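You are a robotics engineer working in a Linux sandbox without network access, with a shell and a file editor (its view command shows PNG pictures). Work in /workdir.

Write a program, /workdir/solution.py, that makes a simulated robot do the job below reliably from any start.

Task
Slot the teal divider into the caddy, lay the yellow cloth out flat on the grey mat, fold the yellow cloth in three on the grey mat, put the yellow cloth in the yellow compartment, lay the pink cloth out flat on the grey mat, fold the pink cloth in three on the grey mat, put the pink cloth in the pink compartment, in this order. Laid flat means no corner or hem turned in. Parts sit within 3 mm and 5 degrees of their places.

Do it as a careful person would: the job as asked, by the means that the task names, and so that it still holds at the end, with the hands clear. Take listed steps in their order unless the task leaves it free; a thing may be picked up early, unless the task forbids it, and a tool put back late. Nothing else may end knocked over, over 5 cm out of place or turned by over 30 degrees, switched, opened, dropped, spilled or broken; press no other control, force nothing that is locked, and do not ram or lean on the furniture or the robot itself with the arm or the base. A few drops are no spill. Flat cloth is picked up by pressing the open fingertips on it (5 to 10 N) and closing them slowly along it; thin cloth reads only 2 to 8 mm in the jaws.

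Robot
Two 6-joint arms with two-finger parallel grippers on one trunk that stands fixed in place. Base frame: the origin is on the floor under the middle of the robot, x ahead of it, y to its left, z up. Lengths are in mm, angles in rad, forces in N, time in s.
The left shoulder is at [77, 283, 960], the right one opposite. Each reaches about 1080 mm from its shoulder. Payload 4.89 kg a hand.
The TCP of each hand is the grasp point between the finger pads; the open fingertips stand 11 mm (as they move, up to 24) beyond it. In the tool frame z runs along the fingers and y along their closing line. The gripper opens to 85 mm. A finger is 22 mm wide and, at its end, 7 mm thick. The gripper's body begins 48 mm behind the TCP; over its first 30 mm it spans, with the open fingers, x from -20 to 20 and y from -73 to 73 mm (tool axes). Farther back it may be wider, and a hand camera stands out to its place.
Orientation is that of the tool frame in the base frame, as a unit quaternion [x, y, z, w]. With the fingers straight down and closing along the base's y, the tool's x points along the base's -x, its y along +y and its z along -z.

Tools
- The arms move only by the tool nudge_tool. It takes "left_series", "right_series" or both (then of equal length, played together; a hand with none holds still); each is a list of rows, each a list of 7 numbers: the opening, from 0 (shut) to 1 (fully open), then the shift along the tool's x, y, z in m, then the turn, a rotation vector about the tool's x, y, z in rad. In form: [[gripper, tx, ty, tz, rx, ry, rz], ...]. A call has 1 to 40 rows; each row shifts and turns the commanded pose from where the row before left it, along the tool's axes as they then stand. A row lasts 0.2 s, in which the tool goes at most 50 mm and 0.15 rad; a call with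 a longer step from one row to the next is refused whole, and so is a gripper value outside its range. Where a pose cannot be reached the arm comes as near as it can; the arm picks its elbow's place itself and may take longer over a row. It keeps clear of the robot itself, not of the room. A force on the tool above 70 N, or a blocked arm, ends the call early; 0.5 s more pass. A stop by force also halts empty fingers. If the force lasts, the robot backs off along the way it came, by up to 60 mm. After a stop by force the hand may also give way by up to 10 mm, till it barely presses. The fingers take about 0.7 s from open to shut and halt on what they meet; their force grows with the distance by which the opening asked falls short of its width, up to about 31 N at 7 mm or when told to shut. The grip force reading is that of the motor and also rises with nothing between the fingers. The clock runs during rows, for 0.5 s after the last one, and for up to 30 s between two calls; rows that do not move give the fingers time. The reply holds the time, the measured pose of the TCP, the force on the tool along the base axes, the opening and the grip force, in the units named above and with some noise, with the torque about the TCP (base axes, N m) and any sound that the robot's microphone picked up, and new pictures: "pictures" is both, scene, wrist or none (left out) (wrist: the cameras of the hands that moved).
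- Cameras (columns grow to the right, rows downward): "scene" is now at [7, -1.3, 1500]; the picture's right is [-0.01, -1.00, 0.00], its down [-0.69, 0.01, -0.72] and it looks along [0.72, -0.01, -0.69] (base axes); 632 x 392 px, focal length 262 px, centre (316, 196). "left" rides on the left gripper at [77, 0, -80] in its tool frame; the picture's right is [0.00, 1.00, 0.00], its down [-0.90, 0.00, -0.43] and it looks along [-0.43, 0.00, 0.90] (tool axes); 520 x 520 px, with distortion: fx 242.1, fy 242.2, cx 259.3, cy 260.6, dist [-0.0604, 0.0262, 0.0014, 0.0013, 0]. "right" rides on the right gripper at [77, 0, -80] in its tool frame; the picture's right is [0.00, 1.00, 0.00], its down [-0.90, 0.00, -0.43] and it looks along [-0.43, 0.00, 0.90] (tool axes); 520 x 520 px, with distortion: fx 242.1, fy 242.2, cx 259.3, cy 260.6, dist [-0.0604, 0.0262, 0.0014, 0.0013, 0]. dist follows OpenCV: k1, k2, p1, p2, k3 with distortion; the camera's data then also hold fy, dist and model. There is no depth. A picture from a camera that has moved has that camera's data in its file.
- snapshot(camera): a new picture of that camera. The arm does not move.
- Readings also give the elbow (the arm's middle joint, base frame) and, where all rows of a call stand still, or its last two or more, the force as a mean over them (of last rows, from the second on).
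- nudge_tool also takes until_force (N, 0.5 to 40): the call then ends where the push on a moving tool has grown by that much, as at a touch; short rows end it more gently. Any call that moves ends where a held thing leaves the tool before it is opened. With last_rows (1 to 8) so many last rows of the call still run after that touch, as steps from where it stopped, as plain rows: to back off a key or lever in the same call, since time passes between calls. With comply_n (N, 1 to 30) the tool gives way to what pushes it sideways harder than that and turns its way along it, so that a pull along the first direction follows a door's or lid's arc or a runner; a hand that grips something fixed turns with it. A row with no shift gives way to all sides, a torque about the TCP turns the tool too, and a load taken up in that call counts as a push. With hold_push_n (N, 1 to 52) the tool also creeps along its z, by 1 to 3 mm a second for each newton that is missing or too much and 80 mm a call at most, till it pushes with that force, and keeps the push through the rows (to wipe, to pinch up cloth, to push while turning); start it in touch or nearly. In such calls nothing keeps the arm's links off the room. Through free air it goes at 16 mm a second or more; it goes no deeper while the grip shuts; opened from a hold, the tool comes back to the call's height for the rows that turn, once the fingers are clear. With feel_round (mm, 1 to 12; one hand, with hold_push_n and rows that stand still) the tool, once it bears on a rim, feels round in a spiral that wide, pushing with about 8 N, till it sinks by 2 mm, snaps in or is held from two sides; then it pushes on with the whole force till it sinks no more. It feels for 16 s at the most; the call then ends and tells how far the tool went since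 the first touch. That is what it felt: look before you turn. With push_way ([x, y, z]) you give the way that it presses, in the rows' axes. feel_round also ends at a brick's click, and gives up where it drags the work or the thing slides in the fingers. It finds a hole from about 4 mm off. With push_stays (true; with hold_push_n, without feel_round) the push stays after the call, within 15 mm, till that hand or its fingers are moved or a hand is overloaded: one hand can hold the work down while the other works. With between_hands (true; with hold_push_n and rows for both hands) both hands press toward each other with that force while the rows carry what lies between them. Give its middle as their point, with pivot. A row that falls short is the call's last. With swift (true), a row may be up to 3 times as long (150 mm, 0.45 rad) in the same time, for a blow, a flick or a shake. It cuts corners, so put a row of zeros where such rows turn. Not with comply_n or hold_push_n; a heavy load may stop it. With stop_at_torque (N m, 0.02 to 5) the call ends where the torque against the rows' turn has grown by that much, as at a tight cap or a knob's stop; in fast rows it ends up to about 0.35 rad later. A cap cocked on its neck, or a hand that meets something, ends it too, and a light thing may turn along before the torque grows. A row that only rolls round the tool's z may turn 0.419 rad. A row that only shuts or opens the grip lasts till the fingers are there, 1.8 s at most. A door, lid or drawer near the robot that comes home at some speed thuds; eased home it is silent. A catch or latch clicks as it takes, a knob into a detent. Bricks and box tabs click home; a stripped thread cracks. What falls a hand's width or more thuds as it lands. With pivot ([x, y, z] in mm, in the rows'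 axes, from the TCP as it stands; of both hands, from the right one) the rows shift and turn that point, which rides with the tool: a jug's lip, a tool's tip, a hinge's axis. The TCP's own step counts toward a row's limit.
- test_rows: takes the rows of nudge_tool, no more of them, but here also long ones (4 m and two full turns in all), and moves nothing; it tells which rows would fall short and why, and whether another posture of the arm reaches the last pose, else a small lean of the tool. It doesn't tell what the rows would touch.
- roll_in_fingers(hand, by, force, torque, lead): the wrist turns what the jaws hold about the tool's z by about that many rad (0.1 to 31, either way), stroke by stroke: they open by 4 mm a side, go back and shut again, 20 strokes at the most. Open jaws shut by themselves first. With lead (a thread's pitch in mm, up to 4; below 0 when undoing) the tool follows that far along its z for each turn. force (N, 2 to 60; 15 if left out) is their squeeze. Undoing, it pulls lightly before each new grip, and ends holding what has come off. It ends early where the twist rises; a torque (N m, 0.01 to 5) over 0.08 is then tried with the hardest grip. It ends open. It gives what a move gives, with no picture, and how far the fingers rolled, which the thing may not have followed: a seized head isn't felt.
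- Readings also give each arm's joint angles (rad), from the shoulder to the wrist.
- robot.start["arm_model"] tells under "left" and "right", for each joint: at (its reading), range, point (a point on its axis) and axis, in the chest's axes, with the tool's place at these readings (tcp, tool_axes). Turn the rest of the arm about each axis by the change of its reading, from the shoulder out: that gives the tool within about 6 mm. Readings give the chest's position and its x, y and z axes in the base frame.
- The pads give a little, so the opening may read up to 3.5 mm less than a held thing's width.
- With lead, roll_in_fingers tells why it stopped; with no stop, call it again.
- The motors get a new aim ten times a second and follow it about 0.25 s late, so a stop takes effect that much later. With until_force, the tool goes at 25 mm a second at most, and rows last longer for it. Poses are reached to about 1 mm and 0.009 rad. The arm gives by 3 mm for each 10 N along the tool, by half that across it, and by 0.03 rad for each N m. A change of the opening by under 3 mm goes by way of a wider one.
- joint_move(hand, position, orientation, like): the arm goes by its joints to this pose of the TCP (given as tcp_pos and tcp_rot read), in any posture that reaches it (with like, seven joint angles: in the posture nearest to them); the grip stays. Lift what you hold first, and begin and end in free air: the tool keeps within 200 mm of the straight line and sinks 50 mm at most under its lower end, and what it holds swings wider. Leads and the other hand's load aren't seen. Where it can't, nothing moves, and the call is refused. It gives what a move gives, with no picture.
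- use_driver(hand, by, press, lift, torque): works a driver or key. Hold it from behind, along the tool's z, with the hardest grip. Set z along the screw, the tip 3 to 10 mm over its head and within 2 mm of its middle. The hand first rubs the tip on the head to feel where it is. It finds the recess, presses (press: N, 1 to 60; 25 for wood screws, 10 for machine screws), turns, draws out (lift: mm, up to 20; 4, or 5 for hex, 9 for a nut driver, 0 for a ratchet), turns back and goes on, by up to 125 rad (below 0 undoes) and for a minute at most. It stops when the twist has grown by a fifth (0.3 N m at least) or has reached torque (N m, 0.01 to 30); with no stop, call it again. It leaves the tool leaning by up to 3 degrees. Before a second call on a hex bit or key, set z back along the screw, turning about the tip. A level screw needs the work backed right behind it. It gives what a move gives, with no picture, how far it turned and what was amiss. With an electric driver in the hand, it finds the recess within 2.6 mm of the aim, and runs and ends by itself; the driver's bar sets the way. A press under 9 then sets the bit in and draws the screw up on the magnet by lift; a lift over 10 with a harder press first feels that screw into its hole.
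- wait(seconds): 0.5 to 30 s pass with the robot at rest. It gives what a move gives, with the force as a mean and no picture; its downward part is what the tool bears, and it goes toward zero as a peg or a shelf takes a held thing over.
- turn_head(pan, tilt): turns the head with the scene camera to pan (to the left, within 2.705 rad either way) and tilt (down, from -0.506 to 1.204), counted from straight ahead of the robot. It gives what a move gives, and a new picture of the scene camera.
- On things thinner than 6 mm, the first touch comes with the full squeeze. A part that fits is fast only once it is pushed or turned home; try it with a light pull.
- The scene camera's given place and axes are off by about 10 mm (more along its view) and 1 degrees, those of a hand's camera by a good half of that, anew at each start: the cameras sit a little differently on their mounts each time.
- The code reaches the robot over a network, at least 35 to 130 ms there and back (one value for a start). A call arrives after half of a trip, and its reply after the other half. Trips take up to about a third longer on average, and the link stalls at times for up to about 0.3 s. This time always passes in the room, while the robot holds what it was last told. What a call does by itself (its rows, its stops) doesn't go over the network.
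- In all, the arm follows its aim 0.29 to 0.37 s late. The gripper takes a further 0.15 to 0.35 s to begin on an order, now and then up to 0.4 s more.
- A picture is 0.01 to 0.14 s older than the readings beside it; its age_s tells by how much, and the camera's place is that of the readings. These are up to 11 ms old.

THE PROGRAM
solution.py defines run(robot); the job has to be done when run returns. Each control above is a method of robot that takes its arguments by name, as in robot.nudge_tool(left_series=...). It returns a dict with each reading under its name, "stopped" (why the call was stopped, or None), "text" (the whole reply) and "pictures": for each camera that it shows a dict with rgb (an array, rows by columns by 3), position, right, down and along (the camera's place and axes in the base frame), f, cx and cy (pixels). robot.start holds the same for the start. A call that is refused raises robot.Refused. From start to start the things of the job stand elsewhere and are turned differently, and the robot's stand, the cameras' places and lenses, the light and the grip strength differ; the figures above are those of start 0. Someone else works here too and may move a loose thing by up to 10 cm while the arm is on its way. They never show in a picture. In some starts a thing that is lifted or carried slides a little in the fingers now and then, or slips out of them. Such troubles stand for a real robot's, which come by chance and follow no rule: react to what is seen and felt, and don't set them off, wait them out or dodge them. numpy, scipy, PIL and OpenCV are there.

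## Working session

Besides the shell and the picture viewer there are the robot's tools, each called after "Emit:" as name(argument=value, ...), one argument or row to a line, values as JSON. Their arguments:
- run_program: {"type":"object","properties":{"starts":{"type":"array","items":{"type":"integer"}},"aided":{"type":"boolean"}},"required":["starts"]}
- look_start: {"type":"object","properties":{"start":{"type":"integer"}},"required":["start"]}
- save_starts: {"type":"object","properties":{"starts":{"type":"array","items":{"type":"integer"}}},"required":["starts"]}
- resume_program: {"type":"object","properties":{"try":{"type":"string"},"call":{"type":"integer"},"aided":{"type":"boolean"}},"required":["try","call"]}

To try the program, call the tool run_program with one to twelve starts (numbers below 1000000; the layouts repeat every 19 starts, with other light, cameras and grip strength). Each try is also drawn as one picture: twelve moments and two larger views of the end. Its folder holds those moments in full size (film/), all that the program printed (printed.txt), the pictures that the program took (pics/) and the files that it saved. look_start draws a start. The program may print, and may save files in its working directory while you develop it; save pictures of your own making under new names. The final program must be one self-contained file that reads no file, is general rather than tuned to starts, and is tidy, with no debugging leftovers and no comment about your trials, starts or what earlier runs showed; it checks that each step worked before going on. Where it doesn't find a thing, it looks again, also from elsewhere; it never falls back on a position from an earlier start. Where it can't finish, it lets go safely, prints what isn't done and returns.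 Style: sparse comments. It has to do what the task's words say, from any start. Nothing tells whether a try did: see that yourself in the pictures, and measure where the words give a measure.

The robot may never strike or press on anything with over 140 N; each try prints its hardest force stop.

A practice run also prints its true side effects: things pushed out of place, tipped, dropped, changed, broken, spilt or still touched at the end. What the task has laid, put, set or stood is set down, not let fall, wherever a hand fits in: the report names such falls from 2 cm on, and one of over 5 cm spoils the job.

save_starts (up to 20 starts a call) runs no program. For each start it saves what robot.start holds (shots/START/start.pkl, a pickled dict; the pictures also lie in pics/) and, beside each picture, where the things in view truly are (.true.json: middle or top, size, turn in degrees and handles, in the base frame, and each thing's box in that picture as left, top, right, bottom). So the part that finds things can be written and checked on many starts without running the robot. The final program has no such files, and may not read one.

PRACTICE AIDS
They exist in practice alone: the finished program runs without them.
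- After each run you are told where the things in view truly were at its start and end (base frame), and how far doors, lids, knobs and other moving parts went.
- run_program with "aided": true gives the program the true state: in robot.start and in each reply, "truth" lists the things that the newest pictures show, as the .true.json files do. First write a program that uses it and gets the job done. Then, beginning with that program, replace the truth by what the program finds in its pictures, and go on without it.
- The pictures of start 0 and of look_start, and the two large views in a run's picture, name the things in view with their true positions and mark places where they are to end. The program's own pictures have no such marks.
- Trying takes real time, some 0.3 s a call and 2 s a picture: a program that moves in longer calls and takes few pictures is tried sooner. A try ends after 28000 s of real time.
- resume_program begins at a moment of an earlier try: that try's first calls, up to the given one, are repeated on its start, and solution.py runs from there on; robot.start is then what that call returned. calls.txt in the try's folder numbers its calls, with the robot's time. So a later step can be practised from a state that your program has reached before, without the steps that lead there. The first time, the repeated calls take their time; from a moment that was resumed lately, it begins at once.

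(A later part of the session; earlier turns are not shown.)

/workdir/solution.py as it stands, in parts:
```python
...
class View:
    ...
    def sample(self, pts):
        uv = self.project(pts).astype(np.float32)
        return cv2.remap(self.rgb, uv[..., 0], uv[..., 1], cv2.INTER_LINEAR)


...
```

```bash
cd /workdir && cat dev/p2_motion.py
```

```text
# ---------------------------------------------------------------- motion

CAMERA = np.array([77.0, 0.0, -80.0])
SIDE = {'left': 1, 'right': -1}
OTHER = {'left': 'right', 'right': 'left'}


class Pose:
    """TCP position, the bearing the hand's camera faces, the fingertips' lean (degrees) and the opening (mm)."""

    def __init__(self, pos, yaw=0.0, lean=(0, 0, 0), gap=85.0):
        self.pos, self.yaw, self.lean, self.gap = np.array(pos, float), float(yaw), np.array(lean, float), float(gap)

    @property
    def rot(self):
        tip = Rot.from_rotvec(np.radians([self.lean[1], -self.lean[0], 0]))
        return tip * Rot.from_euler('z', self.yaw, degrees=True) * Rot.from_quat([0, 1, 0, 0])

    @staticmethod
    def of(pos, rot, near_yaw, gap):
        z = rot.apply(UP)
        lean = at(z, 0) / max(np.hypot(z[0], z[1]), 1e-9) * np.degrees(np.arccos(np.clip(-z[2], -1, 1)))
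        level = Rot.from_rotvec(np.radians([lean[1], -lean[0], 0])).inv() * rot
        return Pose(pos, near_yaw + wrap(bearing(level.apply([-1, 0, 0])) - near_yaw), lean, gap)

    @property
    def tip(self):
        return self.pos + tip_reach(self.gap) * self.rot.apply(UP)

    def but(self, **changes):
        return Pose(**{**vars(self), **changes})

    def moved(self, shift):
        return self.but(pos=self.pos + shift)

    def opened(self, gap):
        """Another opening, with the fingertips staying at their depth."""
        return self.but(gap=gap).moved((tip_reach(self.gap) - tip_reach(gap)) * self.rot.apply(UP))

    def toward(self, other, t):
        return Pose(**{k: v + (vars(other)[k] - v) * t for k, v in vars(self).items()})


def tip_reach(gap):
    """How far the fingertips stand beyond the TCP at this opening."""
    return float(np.interp(gap, [0, 20, 40, 60, 85], [24.0, 24.0, 22.5, 18.5, 11.0]))


def gripping(pose, gaps):
    """Way points that change the opening row by row; the slight shift keeps each row at its usual length."""
    return [pose.but(gap=gap).moved(0.01 * k * UP) for k, gap in enumerate(gaps)]


def camera_at(place, yaw, tilt=0.0):
    pose = Pose(place, yaw, -tilt * heading(yaw))
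    return pose.moved(-pose.rot.apply(CAMERA))


def camera_on(target, yaw, distance, slope):
    """Looks at the target `slope` degrees from upright, with it in the clear upper half of the picture."""
    sight = np.sin(np.radians(slope)) * heading(yaw) - np.cos(np.radians(slope)) * UP
    return camera_at(target - distance * sight, yaw, 13 - slope)


class Arms:
    def __init__(self, robot):
        self.robot, self.now = robot, dict(robot.start)
        self.aim = {h: Pose((0, 0, 0), gap=85 if self.width(h) > 80 else max(self.width(h) - 8, 0)) for h in HANDS}
        self.aim = {h: self.measured(h) for h in HANDS}
        self.holding = {h: None for h in HANDS}  # the least width at which a hand still holds its load
        self.mount = {c: np.zeros(6) for c in (*HANDS, 'scene')}
        self.white = {c: np.ones(3) for c in (*HANDS, 'scene')}
        chest = np.array(robot.start['chest position'])
        self.shoulder = {h: chest + robot.start['arm_model'][h]['point'][0] for h in HANDS}

    def measured(self, h):
        return Pose.of(self.now[h + '_tcp_pos'], Rot.from_quat(self.now[h + '_tcp_rot']), self.aim[h].yaw, self.aim[h].gap)

    def width(self, h):
        return self.now[h + '_grip_width']

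    def force(self, h):
        return np.array(self.now.get(h + '_mean force') or self.now[h + '_contact_force'], float)

    def look(self, camera):
        pic = self.robot.snapshot(camera=camera)['pictures'][camera]
        return View(pic, self.mount[camera], self.white[camera])

    def wrist(self, h, pose):
        """The places of the last two wrist joints, and the level direction of the arm's plane."""
        z = pose.rot.apply(UP)
        last = pose.pos - 242 * z
        out = last - self.shoulder[h]
        ahead = heading(bearing(out) + SIDE[h] * np.degrees(np.arcsin(min(134 / np.hypot(*out[:2]), 1))))
        return last, last - 100 * unit(np.cross(z, left_of(ahead))), ahead

    def spare_reach(self, h, pose):
        """How much of the upper and lower arm's length is left at this pose."""
        _, joint, ahead = self.wrist(h, pose)
        out = joint - self.shoulder[h]
        return 812 - np.hypot(out @ ahead, out[2])

    def crowded(self, poses):
        """Whether the two hands or wrists would come too close at these poses."""
        links = []
        for h in HANDS:
            last, joint, _ = self.wrist(h, poses[h])
            links.append(np.r_[np.linspace(poses[h].pos, last, 10)[3:], np.linspace(last, joint, 5)])
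        log('  apart', np.linalg.norm(links[0][:, None] - links[1], axis=-1).min())
        return np.linalg.norm(links[0][:, None] - links[1], axis=-1).min() < 114

    def outward(self, h, pos):
        return unit(at(pos - self.shoulder[h], 0))

    def in_reach(self, h, pose, spare=8.0):
        """The pose, leaning outward as far as it takes to reach it."""
        for extra in range(0, 62, 2):
            leaning = pose.but(lean=pose.lean + extra * self.outward(h, pose.pos))
            if self.spare_reach(h, leaning) >= spare:
                break
        return leaning

    def tips_at(self, h, point, yaw, gap=0.0, lean=(0, 0, 0), way=None):
        """The pose with the fingertips at this point, leaning `way` (else outward) as far as the reach asks."""
        way = self.outward(h, point) if way is None else way
        for extra in range(0, 62, 2):
            pose = Pose(point, yaw, lean + extra * way, gap)
            pose = pose.moved(point - pose.tip)
            if self.spare_reach(h, pose) >= 8 or np.linalg.norm(pose.lean) > 60:  # the wrist has to clear the table
                break
        return pose

    def go(self, step=45.0, turn=0.14, **kw):
        """Plays the way points given as left= and right= together; other arguments go to nudge_tool."""
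        paths = {h: kw.pop(h) for h in HANDS if h in kw}
        paths = {h: p if isinstance(p, list) else [p] for h, p in paths.items()}
        track = {h: [self.aim[h]] for h in paths}
        for i in range(max(map(len, paths.values()))):
            legs = {h: (track[h][-1], p[min(i, len(p) - 1)]) for h, p in paths.items()}
            n = max(max(np.linalg.norm(b.pos - a.pos) / step,
                        np.radians(np.hypot(b.yaw - a.yaw, np.linalg.norm(b.lean - a.lean))) / turn)
                    for a, b in legs.values())
            n = max(int(np.ceil(n - 1e-6)), 1)
            for h, (a, b) in legs.items():
                track[h] += [a.toward(b, (k + 1) / n).but(gap=b.gap) for k in range(n)]
        for first in range(0, len(track[h]) - 1, 40):
            if not self.play({h: t[first:first + 41] for h, t in track.items()}, kw):
                return False
        return True

    def play(self, track, options):
        series = {}
        track = {h: [p.but(gap=0) for p in poses] if self.holding[h] is not None else poses for h, poses in track.items()}
        for h, poses in track.items():
            rots = [p.rot for p in poses]
            series[h + '_series'] = [
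                [float(np.clip(b.gap / 85, 0, 1)), *(ra.inv().apply(b.pos - a.pos) / 1000).tolist(),
                 *(ra.inv() * rb).as_rotvec().tolist()]
                for a, b, ra, rb in zip(poses, poses[1:], rots, rots[1:])]
        self.now = self.robot.nudge_tool(**series, **options)
        arrived = not self.now['stopped']
        for h, poses in track.items():
            pos = np.array(self.now[h + '_tcp_pos'])
            aim = poses[-1]
            if self.now['stopped']:
                fine = [a.toward(b, t / 10).but(gap=b.gap) for a, b in zip(poses, poses[1:]) for t in range(11)]
                aim = min(fine[::-1], key=lambda p: np.linalg.norm(p.pos - pos))
            if 'hold_push_n' in options:
                z = aim.rot.apply(UP)
                aim = aim.moved(z * ((pos - aim.pos) @ z + 0.3 * max(-self.force(h) @ z, 0)))
            self.aim[h] = aim
            real = self.measured(h)
            if (np.linalg.norm(real.pos - aim.pos) > 5 + 0.3 * np.linalg.norm(self.force(h))
                    or (real.rot.inv() * aim.rot).magnitude() > 0.06):
                self.aim[h], arrived = real, False
        if self.now['stopped']:
            log('   stopped:', self.now['stopped'])
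        lost = [h for h in track if self.holding[h] is not None and self.width(h) < self.holding[h]]
        if lost:
            log('   LOST', lost, [self.width(h) for h in lost])
            for h in lost:
                self.holding[h] = None
            raise Slipped
        return arrived

    def travel(self, **targets):
        """A move through free air, tried again where the arm fell behind or was stopped."""
        targets = {h: [self.in_reach(h, p) for p in (path if isinstance(path, list) else [path])]
                   for h, path in targets.items()}
        if self.go(**targets):
            return True
        return self.go(step=25.0, **{h: path[-1] for h, path in targets.items()})

    def settle(self, *hands):
        """Waits in free air and takes the hands' real places as their aims."""
        self.go(**{h: [self.aim[h]] * 2 for h in hands})
        for h in hands:
            self.aim[h] = self.aim[h].but(pos=self.measured(h).pos)

    def set_down(self, poses):
        """Lowers the hands toward these poses till their load touches, then lets go."""
        self.go(**poses, step=10, until_force=3)
        self.holding = {h: None for h in HANDS}
        self.go(**{h: [self.aim[h].but(gap=self.width(h) + 22)] * 4 for h in poses})
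        self.go(**{h: self.aim[h].moved(100 * UP) for h in poses}, step=20)

    def parking(self, h):
        return Pose((480, 440 * SIDE[h], 1050))

    def rise(self, hands, z):
        low = {h: self.in_reach(h, self.aim[h].but(pos=at(self.aim[h].pos, z))) for h in hands if self.aim[h].pos[2] < z - 5}
        if low:
            self.go(**low)

    def park(self, *hands):
        hands = [h for h in hands if np.linalg.norm(self.aim[h].pos - self.parking(h).pos) > 20]
        if hands:
            self.rise(hands, TABLE_GUESS + 120)
            self.travel(**{h: self.parking(h) for h in hands})
```

```bash
cd /workdir && cat dev/p3_divider.py
```

```text
# ---------------------------------------------------------------- the table

class Table:
    """What is known of the work place; measuring the mat also calibrates the hand cameras."""

    def __init__(self, arms):
        self.arms = arms
        self.mats = {}
        self.caddy = self.yellow_side = None
        arms.park(*HANDS)
        rough = self.find_mat()
        for h in HANDS:
            rough = self.mats[h] = self.calibrate(h, rough)
            if h == 'left':
                arms.park(h)
        self.mat = self.mats['right']
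        self.calibrate_head()

    def head_views(self):
        for pan, tilt in ((0.0, 0.8), (-0.45, 0.75), (0.45, 0.75), (0.0, 0.55)):
            self.arms.robot.turn_head(pan=pan, tilt=tilt)
            yield self.arms.look('scene')

    def hand_views(self, h, places):
        for x, y in places:
            self.arms.travel(**{h: camera_at((x, y, TABLE_GUESS + 400), 0)})
            yield self.arms.look(h)

    def find_mat(self):
        for views in (self.head_views(), self.hand_views('left', ((600, 100), (600, -100)))):
            for view in views:
                mat = rough_mat(view)
                if mat is not None:
                    return mat
        raise Failed('the grey mat was not found')

    def calibrate(self, h, mat):
        arms, s = self.arms, SIDE[h]
        for attempt in range(3):
            arms.white[h], arms.mount[h] = np.ones(3), np.zeros(6)
            arms.travel(**{h: camera_at(mat.point(-105, 0, 310 + 30 * attempt), 0)})
            views = [arms.look(h)]
            mat = rough_mat(views[0]) or mat
            arms.white[h] = table_white(Plan(views[0], mat.centre, 220, mat.z, 3.0).rgb)
            views[0].rgb /= arms.white[h].astype(np.float32)
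            for u, v, z, yaw, tilt in ((0, 40 * s, 280, -80 * s, 0), (-150, 0, 200, 0, -12), (0, -20 * s, 240, 80 * s, 22)):
                arms.travel(**{h: camera_at(mat.point(u, v, z + 30 * attempt), yaw, tilt)})
                views.append(arms.look(h))
            fit = fit_mount(views, mat)
            if fit is not None:
                arms.mount[h] = fit[0]
                log('calib', h, np.degrees(fit[0][:3]), fit[0][3:], fit[1].centre, fit[1].yaw)
                return fit[1]
        raise Failed(f'the {h} camera could not be calibrated on the mat')

    def calibrate_head(self):
        view = next(self.head_views())
        seen = rough_mat(view)
        if seen is not None:
            self.arms.mount['scene'][:3] = Rot.align_vectors([view.rays(self.mat.centre)], [view.rays(seen.centre)])[0].as_rotvec()

    def left_view(self):
        """A picture of the left camera, placed as the right arm measures the table."""
        view, a, b = self.arms.look('left'), self.mats['left'], self.mats['right']
        turn = Rot.from_euler('z', b.yaw - a.yaw, degrees=True).as_matrix()
        view.R, view.pos = turn @ view.R, b.centre + turn @ (view.pos - a.centre)
        return view

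    def search(self, finder, places):
        """The first result of `finder` in pictures of the head, then of the right hand."""
        self.arms.park(*HANDS)
        for view in self.head_views():
            tint = table_white(Plan(view, self.mat.centre, 260, self.mat.z, 3.0).rgb * self.arms.white['scene'])
            view.rgb *= (self.arms.white['scene'] / tint).astype(np.float32)
            self.arms.white['scene'] = tint
            found = finder(view)
            if found is not None:
                return found
        for view in self.hand_views('right', [self.mat.point(u, v)[:2] for u, v in places]):
            found = finder(view)
            if found is not None:
                return found
        return None

    def find_caddy(self):
        found = self.search(lambda view: rough_caddy(view, self.mat.centre), ((-60, -300), (-60, 0), (80, -200)))
        if found is None:
            raise Failed('the caddy was not found')
        self.caddy, self.yellow_side = found

    def measure_caddy(self):
        """Averages two looks from either side of the slot."""
        fits = []
        for attempt in range(7):
            if self.caddy is None or (attempt == 4 and not fits):
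                self.find_caddy()
            place = self.caddy.point(-25, 40 if attempt % 2 else -40, 270 + 30 * (attempt // 2))
            self.arms.travel(right=camera_at(place, self.caddy.yaw, 12))
            view = self.arms.look('right')
            self.caddy, self.yellow_side = rough_caddy(view, self.mat.centre) or (self.caddy, self.yellow_side)
            fit = fit_caddy(view, self.caddy, self.yellow_side)
            if fit is None:
                continue
            self.caddy = fit
            fits.append(fit)
            if len(fits) > 1 and np.linalg.norm(fit.centre - fits[-2].centre) < 3:
                self.caddy = Frame((fit.centre + fits[-2].centre) / 2, (fit.yaw + fits[-2].yaw) / 2)
                return
        raise Failed('the caddy could not be measured')

    def caddy_unmoved(self):
        fit = fit_caddy(self.arms.look('right'), self.caddy, self.yellow_side, 0)
        if fit is None:
            return False
        off = self.caddy.local(fit.centre)
        return abs(off[0]) < 4 and abs(off[1]) < 1.5 and abs(fit.yaw - self.caddy.yaw) < 0.5


# ---------------------------------------------------------------- the divider

class Divider:
    REST_HEIGHT = 26.5  # of the standing board's middle over the mat
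    RIM = 35.0  # of the caddy over its floor
    END = 122  # from the board's middle to a grasp at its end

    def __init__(self, table):
        self.table, self.arms = table, table.arms
        self.z = table.mat.z + self.REST_HEIGHT
        self.hold = None  # the board's middle and turn in the tool's frame
        self.bias = None  # of the left camera along the slot
        self.slide = 0.0
        self.dropped, self.misses = False, 0

    def grasp_pose(self, board):
        """Square to the board and near its middle, leaning only as far as the reach asks."""
        options = []
        outward = self.arms.outward('right', board.centre)
        along = board.u * np.sign(board.u @ outward)
        across = board.v * np.sign(board.v @ outward)
        for shift in (0, 15, 30):
            for pitch in (0, 10, 20, 30):
                for roll in range(0, 46):
                    yaw = wrap(bearing(-along)) if pitch else wrap(board.yaw + 90, 180) - 90
                    rot = (Rot.from_rotvec(np.radians(roll) * np.cross(-UP, across))
                           * Pose((0, 0, 0), yaw, pitch * along).rot)
                    top = board.centre - shift * along + UP * BOARD[2] / 2
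                    pose = Pose.of(top + (12 - 0.25 * roll) * rot.apply(UP), rot, yaw, 50)
                    if self.arms.spare_reach('right', pose) > 3:
                        options.append((3 * roll + 0.3 * pitch + 0.3 * shift, pose))
                        break
        if not options:
            raise Failed('the divider is out of reach')
        return min(options, key=lambda o: o[0])[1]

    def find(self):
        board = self.table.search(lambda view: rough_board(view, self.table.mat.centre, self.z, 520),
                                  ((100, 0), (100, -250), (100, 150), (-100, 0)))
        if board is None:
            raise Failed('the divider was not found')
        return board

    def pick(self):
        arms = self.arms
        board = self.find()
        for attempt in range(12):
            lying = self.lying(board) if attempt or self.dropped else None
            if lying is not None:
                if self.raise_lying(lying):
                    return
                board = self.find()
                continue
            across = board.v * np.sign(board.v @ arms.outward('right', board.centre))
            arms.travel(right=camera_on(board.centre, bearing(across), 290 + 30 * (attempt % 3), 38))
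            view = arms.look('right')
            seen = rough_board(view, board.centre, self.z, 320)
            if seen is None:
                board = self.find()
                continue
            exact = standing_board(view, seen)
            board = exact or seen
            if exact is None and attempt < 2:
                continue
            grasp = self.grasp_pose(board)
            back = -grasp.rot.apply(UP)
            arms.travel(right=[grasp.moved(110 * back), grasp.moved(45 * back)])
            if not self.still_standing(board) or not arms.go(right=grasp, step=8, until_force=6):
                arms.go(right=arms.aim['right'].moved(100 * back))
                continue
            arms.go(right=gripping(grasp, (35, 22, 14, 8, 0, 0)))
            log('closed', arms.width('right'), arms.force('right'), arms.now['right_ft_torque'])
            if not 2 < arms.width('right') < 8:
                arms.go(right=[grasp, grasp.moved(100 * back)])
                continue
            arms.holding['right'] = 1.5
            upright = Rot.from_euler('z', board.yaw, degrees=True)
            tipped = Rot.align_vectors([grasp.rot.apply([0, 1, 0]), board.u],
                                       [board.v * np.sign(board.v @ grasp.rot.apply([0, 1, 0])), board.u])[0] * upright
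            centre = board.centre + (UP - tipped.apply(UP)) * BOARD[2] / 2
            self.hold = grasp.rot.inv().apply(centre - grasp.pos) * [1, 0, 1], grasp.rot.inv() * tipped
            self.draw_out(grasp, -across)
            return
        raise Failed('the divider could not be picked up')

    def draw_out(self, grasp, aside):
        """Lifts the board out of its rest; a rest that hangs on is set down again."""
        arms, (offset, turn) = self.arms, self.hold
        free = grasp.moved(-32 * grasp.rot.apply(UP))
        feet = np.array([[[u, v, -BOARD[2] / 2] for u in range(-80, 81, 5)] for v in (-15, 15)])
        for _ in range(4):
            arms.go(right=free, step=8)
            arms.go(right=[free.moved(28 * aside)] * 3, step=14)
            tool = arms.measured('right')
            rgb = arms.look('right').sample(tool.pos + (feet @ turn.as_matrix().T + offset) @ tool.rot.as_matrix().T)
            log('NOTE rest', coloured(rgb, 'wood').mean(1), (tones(rgb)[2] > 0.25).mean(1))
            if coloured(rgb, 'wood').mean(1).min() < 0.25:
                break
            arms.go(right=free, step=14)
            arms.go(right=grasp.toward(free, 0.25), step=8, until_force=3)
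        arms.go(right=arms.aim['right'].moved(35 * UP), step=25)

    def still_standing(self, board):
        top = np.array([board.point(u, 0, BOARD[2] / 2) for u in np.linspace(-50, 50, 21)])
        near = np.stack([top + v * board.v for v in np.linspace(-5, 5, 11)])
        return coloured(self.arms.look('right').sample(near), 'teal').any(0).mean() > 0.7

    def lying(self, board):
        """The board's frame if it lies flat, judged from above."""
        arms, centre = self.arms, at(board.centre, self.table.mat.z + 5)
        arms.travel(right=camera_on(centre, bearing(arms.outward('right', centre)), 330, 18))
        plan = Plan(arms.look('right'), centre, 260, centre[2])
        picture(plan, 'board')
        for blob in blobs(closed(coloured(plan.rgb, 'teal'), 9), 6000):
            centre, long, short, yaw = plan.rectangle(blob)
            log('lying?', centre, long, short, yaw)
            if abs(long - BOARD[0]) < 35 and 33 < short < 65:
                return Frame(centre, yaw)
        return None

    def flat_grasps(self, board):
        """Grasps across the lying board, the best first: (hand, pose, whether it suits a handover)."""
        options = []
        for h in HANDS:
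            for u in (-self.END, -60, 0, 60, self.END):
                at_end = h == 'left' and abs(u) == self.END
                yaw = bearing(-u * board.u) if at_end else wrap(board.yaw, 180)
                point = at(board.point(u, 0), self.table.mat.z - 2)
                way = board.u * np.sign(board.u @ self.arms.outward(h, point))
                pose = self.arms.tips_at(h, point, yaw, 66, way=way)
                lean = np.linalg.norm(pose.lean)
                if lean < 55 and abs(yaw) < 150:
                    options.append((lean + abs(yaw) / 60 - abs(u) / 60 - 5 * at_end, h, pose, at_end and lean == 0))
        return [option[1:] for option in sorted(options, key=lambda o: o[0])]

    def raise_lying(self, board):
        """Takes the board across its width and hands it over, or first lays it on the mat within the left hand's reach."""
        arms, mat = self.arms, self.table.mat
        grasps = self.flat_grasps(board)
        if not grasps:
            raise Failed('the lying divider is out of reach')
        h, pose, direct = grasps[self.misses % len(grasps)]
        log('flat grasp', h, pose.pos, pose.yaw, pose.lean)
        arms.park(OTHER[h])
        arms.travel(**{h: [pose.moved(130 * UP), pose.moved(50 * UP)]})
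        arms.settle(h)
        arms.go(**{h: pose.moved(-6 * UP)}, step=8, until_force=4)
        down = arms.aim[h]
        arms.go(**{h: [down.opened(g).moved(UP) for g in (66, 58, 52, 46)] + [down.opened(46).but(gap=0).moved(UP)] * 3})
        log('flat closed', arms.width(h), arms.measured(h).pos[2] + 21.5 - 43 - mat.z, arms.force(h))
        if not 36 < arms.width(h) < 50:
            arms.go(**{h: [down.moved(3 * UP)] * 3 + [down.moved(70 * UP)]})
            self.misses += 1
            return False
        arms.holding[h], self.misses = 30.0, 0
        arms.go(**{h: arms.aim[h].moved(75 * UP)}, step=15)
        if direct and self.hand_over():
            return True
        on_mat = pose.moved(at(mat.centre - board.centre, 0))
        arms.go(**{h: on_mat.moved(80 * UP)}, step=25, turn=0.08)
        arms.set_down({h: on_mat.moved(-8 * UP)})
        return False

    def hand_over(self):
        """The left hand tips the board, and the right hand takes it by its upper edge."""
        arms, mat = self.arms, self.table.mat
        centre = mat.point(20, 0, 140)
        offer = Pose(centre - self.END * mat.u, mat.yaw, -45 * mat.v)
        offer = offer.moved(-18 * offer.rot.apply(UP))
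        grasp = Pose(centre, mat.yaw, 45 * mat.v, 66)
        back = -grasp.rot.apply(UP)
        grasp = grasp.moved(11 * back)
        if not arms.go(left=[offer.but(lean=0 * UP), offer], step=25, turn=0.08):
            return False
        arms.travel(right=[grasp.moved(150 * back), grasp.moved(60 * back)])
        if arms.go(right=grasp, step=8, until_force=4):
            arms.go(right=gripping(grasp, (50, 35, 22, 14, 8, 0, 0)))
        log('handed', arms.width('right'), arms.width('left'), arms.force('right'))
        if not 2 < arms.width('right') < 20:
            arms.go(right=[arms.aim['right'].but(gap=66)] * 3 + [grasp.moved(150 * back)])
            arms.park('right')
            return False
        arms.holding = {'left': None, 'right': 1.5}
        offer = offer.but(gap=75)
        arms.go(left=[offer] * 3 + [offer.moved(-120 * offer.rot.apply(UP))], step=20)
        arms.park('left')
        self.hold = np.array([0, 0, 11.0]), Pose(centre).rot.inv()
        return True

    def tool_for(self, near, far, slide=0.0):
        """The hand's pose that puts the held board's lower corners at (aside, height over the caddy's floor)."""
        caddy, (offset, turn) = self.table.caddy, self.hold
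        aside, rise = np.subtract(far, near) / BOARD[0]
        board = Rot.from_euler('ZY', [np.radians(caddy.yaw) + aside, -np.arcsin(rise)])
        centre = caddy.point(slide, *np.add(near, far) / 2) + board.apply(UP) * BOARD[2] / 2
        rot = board * Rot.from_euler('z', np.pi * (turn.apply([1, 0, 0])[0] > 0)) * turn.inv()
        return Pose.of(centre - rot.apply(offset), rot, caddy.yaw, 0)

    def hover(self):
        """Brings the board next to the slot and makes sure that the caddy is still there."""
        for attempt in range(3):
            self.arms.travel(right=self.tool_for((25, self.RIM + 55), (25, self.RIM + 55)))
            if attempt == 2 or self.table.caddy_unmoved():
                return
            self.table.measure_caddy()

    def side_views(self):
        caddy = self.table.caddy
        for attempt in range(3):
            stand = camera_on(caddy.point(0, 0, self.RIM + 15), caddy.yaw - 90, 320 + 30 * attempt, 55 - 5 * attempt)
            if np.linalg.norm(self.arms.aim['left'].pos - stand.pos) > 20:
                self.arms.travel(left=stand)
            yield self.table.left_view()

    def seen_board(self, centre):
        """The middle and the slope of the board over the slot, judged against the caddy by the left camera."""
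        caddy = self.table.caddy
        for view in self.side_views():
            ends = board_ends(view, centre, caddy.u, UP)
            floor = floor_edges(view, caddy, 'yellow' if self.table.yellow_side > 0 else 'pink', 1, 8)[1:]
            if self.bias is None and min(map(len, floor)) > 4:
                self.bias = np.mean([np.median(caddy.local(pts)[:, 0]) for pts in floor]) * caddy.u
            if ends is not None and self.bias is not None:
                log('seen', ends.mean(0) - centre, self.bias, ends[1, 2] - ends[0, 2], np.linalg.norm(ends[1] - ends[0]))
                return ends.mean(0) - self.bias, np.arcsin((ends[1, 2] - ends[0, 2]) / BOARD[0])
        raise Failed('the held divider could not be seen')

    def measure_hold(self):
        """Updates how the board sits in the fingers; returns the heights of its near and far lower corner."""
        tool, (offset, turn) = self.arms.measured('right'), self.hold
        centre, slope = self.seen_board(tool.pos + tool.rot.apply(offset))
        along = (tool.rot * turn).apply([1, 0, 0])
        slipped = slope - np.arcsin(along[2] * np.sign(along @ self.table.caddy.u))
        turn = tool.rot.inv() * Rot.from_rotvec(-slipped * self.table.caddy.v) * tool.rot * turn
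        self.hold = tool.rot.inv().apply(centre - tool.pos) * [1, 0, 1], turn
        return centre[2] - self.table.caddy.z - BOARD[2] / 2 + np.array([-0.5, 0.5]) * slope * BOARD[0]

    def sweep(self, width):
        """Places (aside, height) for a lower corner that feels from side to side for its slot as it sinks."""
        t = np.linspace(0, 1, 39)
        aside = width * np.sin(6 * np.pi * t) * np.interp(t, [0, 0.1, 0.75, 1], [0.6, 1, 1, 0.3])
        return np.c_[aside, self.RIM + np.interp(t, [0, 0.75, 1], [1.5, -3.5, -8])]

    def enter(self, width):
        """Feels the far end into its ribs, then the near end while the far one bears against the caddy's wall."""
        arms, rim = self.arms, self.RIM
        self.bias, self.slide = None, 3.0
        for near, far in ((45, 45), (20, 10)):
            arms.go(right=self.tool_for((0, rim + near), (0, rim + far), -3), step=15)
            arms.settle('right')
            self.measure_hold()
        arms.go(right=[self.tool_for((0, rim + 10), far, -3) for far in self.sweep(width)])
        heights = self.measure_hold()
        log('far', heights - rim, arms.force('right'), arms.now['right_ft_torque'])
        for width in (3.0, 4.0, 5.0):
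            if heights[1] > rim - 3.5:
                return False
            arms.go(right=self.tool_for((0, rim + 6), (0, rim - 8), self.slide), step=2)
            log('wall', arms.force('right'), arms.now['right_ft_torque'])
            slides = self.slide + np.linspace(0, 1.5, 39)
            arms.go(right=[self.tool_for(near, (0, rim - 8), slide) for near, slide in zip(self.sweep(width), slides)])
            self.slide = slides[-1]
            heights = self.measure_hold()
            log('near', heights - rim, arms.force('right'), arms.now['right_ft_torque'])
            if heights.max() < rim - 3.5:
                return True
        return False

    def press_home(self):
        """Presses the board down, and lets go if it then stands level on the caddy's floor."""
        arms = self.arms
        arms.go(right=[self.tool_for((0, z), (0, z), self.slide - 1) for z in (14, -6)], step=4, until_force=6)
        level = arms.aim['right']
        arms.go(right=[level] * 6, hold_push_n=12)
        log('down', arms.measured('right').pos - self.tool_for((0, 0), (0, 0)).pos, arms.force('right'), arms.now['right_ft_torque'])
        arms.go(right=level)
        if not self.seated():
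            return False
        arms.holding['right'] = None
        arms.go(right=level.but(gap=30))
        arms.go(right=level.but(gap=30).moved(80 * UP))
        return True

    def seated(self):
        for view in self.side_views():
            tops = board_top(view, self.table.caddy)
            log('seated?', tops)
            if tops is not None:
                return abs(tops - BOARD[2] - 1).max() < 6
        return False

    def slot_in(self):
        arms = self.arms
        self.table.measure_caddy()
        for attempt in range(7):
            try:
                if arms.holding['right'] is None:
                    self.pick()
                self.hover()
                if self.enter(3.0 + 0.7 * min(attempt, 3)) and self.press_home() and self.seated():
                    log('seated', True)
                    return
                arms.go(right=arms.aim['right'].moved(45 * UP), step=12)
            except Slipped:
                self.dropped = True
        raise Failed('the divider did not go into its slot')
```

```bash
cd /workdir && python3 - <<'E'
import random,glob
used={int(d.split('start')[-1]) for d in glob.glob('runs/*_start*') if d.split('start')[-1].isdigit()}
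last=[785126,327569,933157,455935,869244,930807,821407,669486,45600,589290,319603,817606]
cov={s%19 for s in last}; print(sorted(cov))
want=[k for k in range(19) if k not in cov]; want+=random.sample(sorted(cov),12-len(want))
out=[random.randrange(100,52000)*19+k for k in want]; random.shuffle(out); print(out,[s%19 for s in out],set(out)&used)
E
df -h /workdir | tail -1; md5sum solution.py; cp solution.py dev/final_043.py
```

```text
[0, 2, 4, 5, 8, 9, 10, 11, 13, 16, 17, 18]
[966182, 326426, 627919, 831379, 212106, 560379, 352156, 822435, 881079, 36369, 87879, 190603] [13, 6, 7, 15, 9, 12, 10, 1, 11, 3, 4, 14] set()
/dev/vda        252G  3.0G   79G   4% /
9705d4d1d8f6c13e1069db447ece9ff3  solution.py
```

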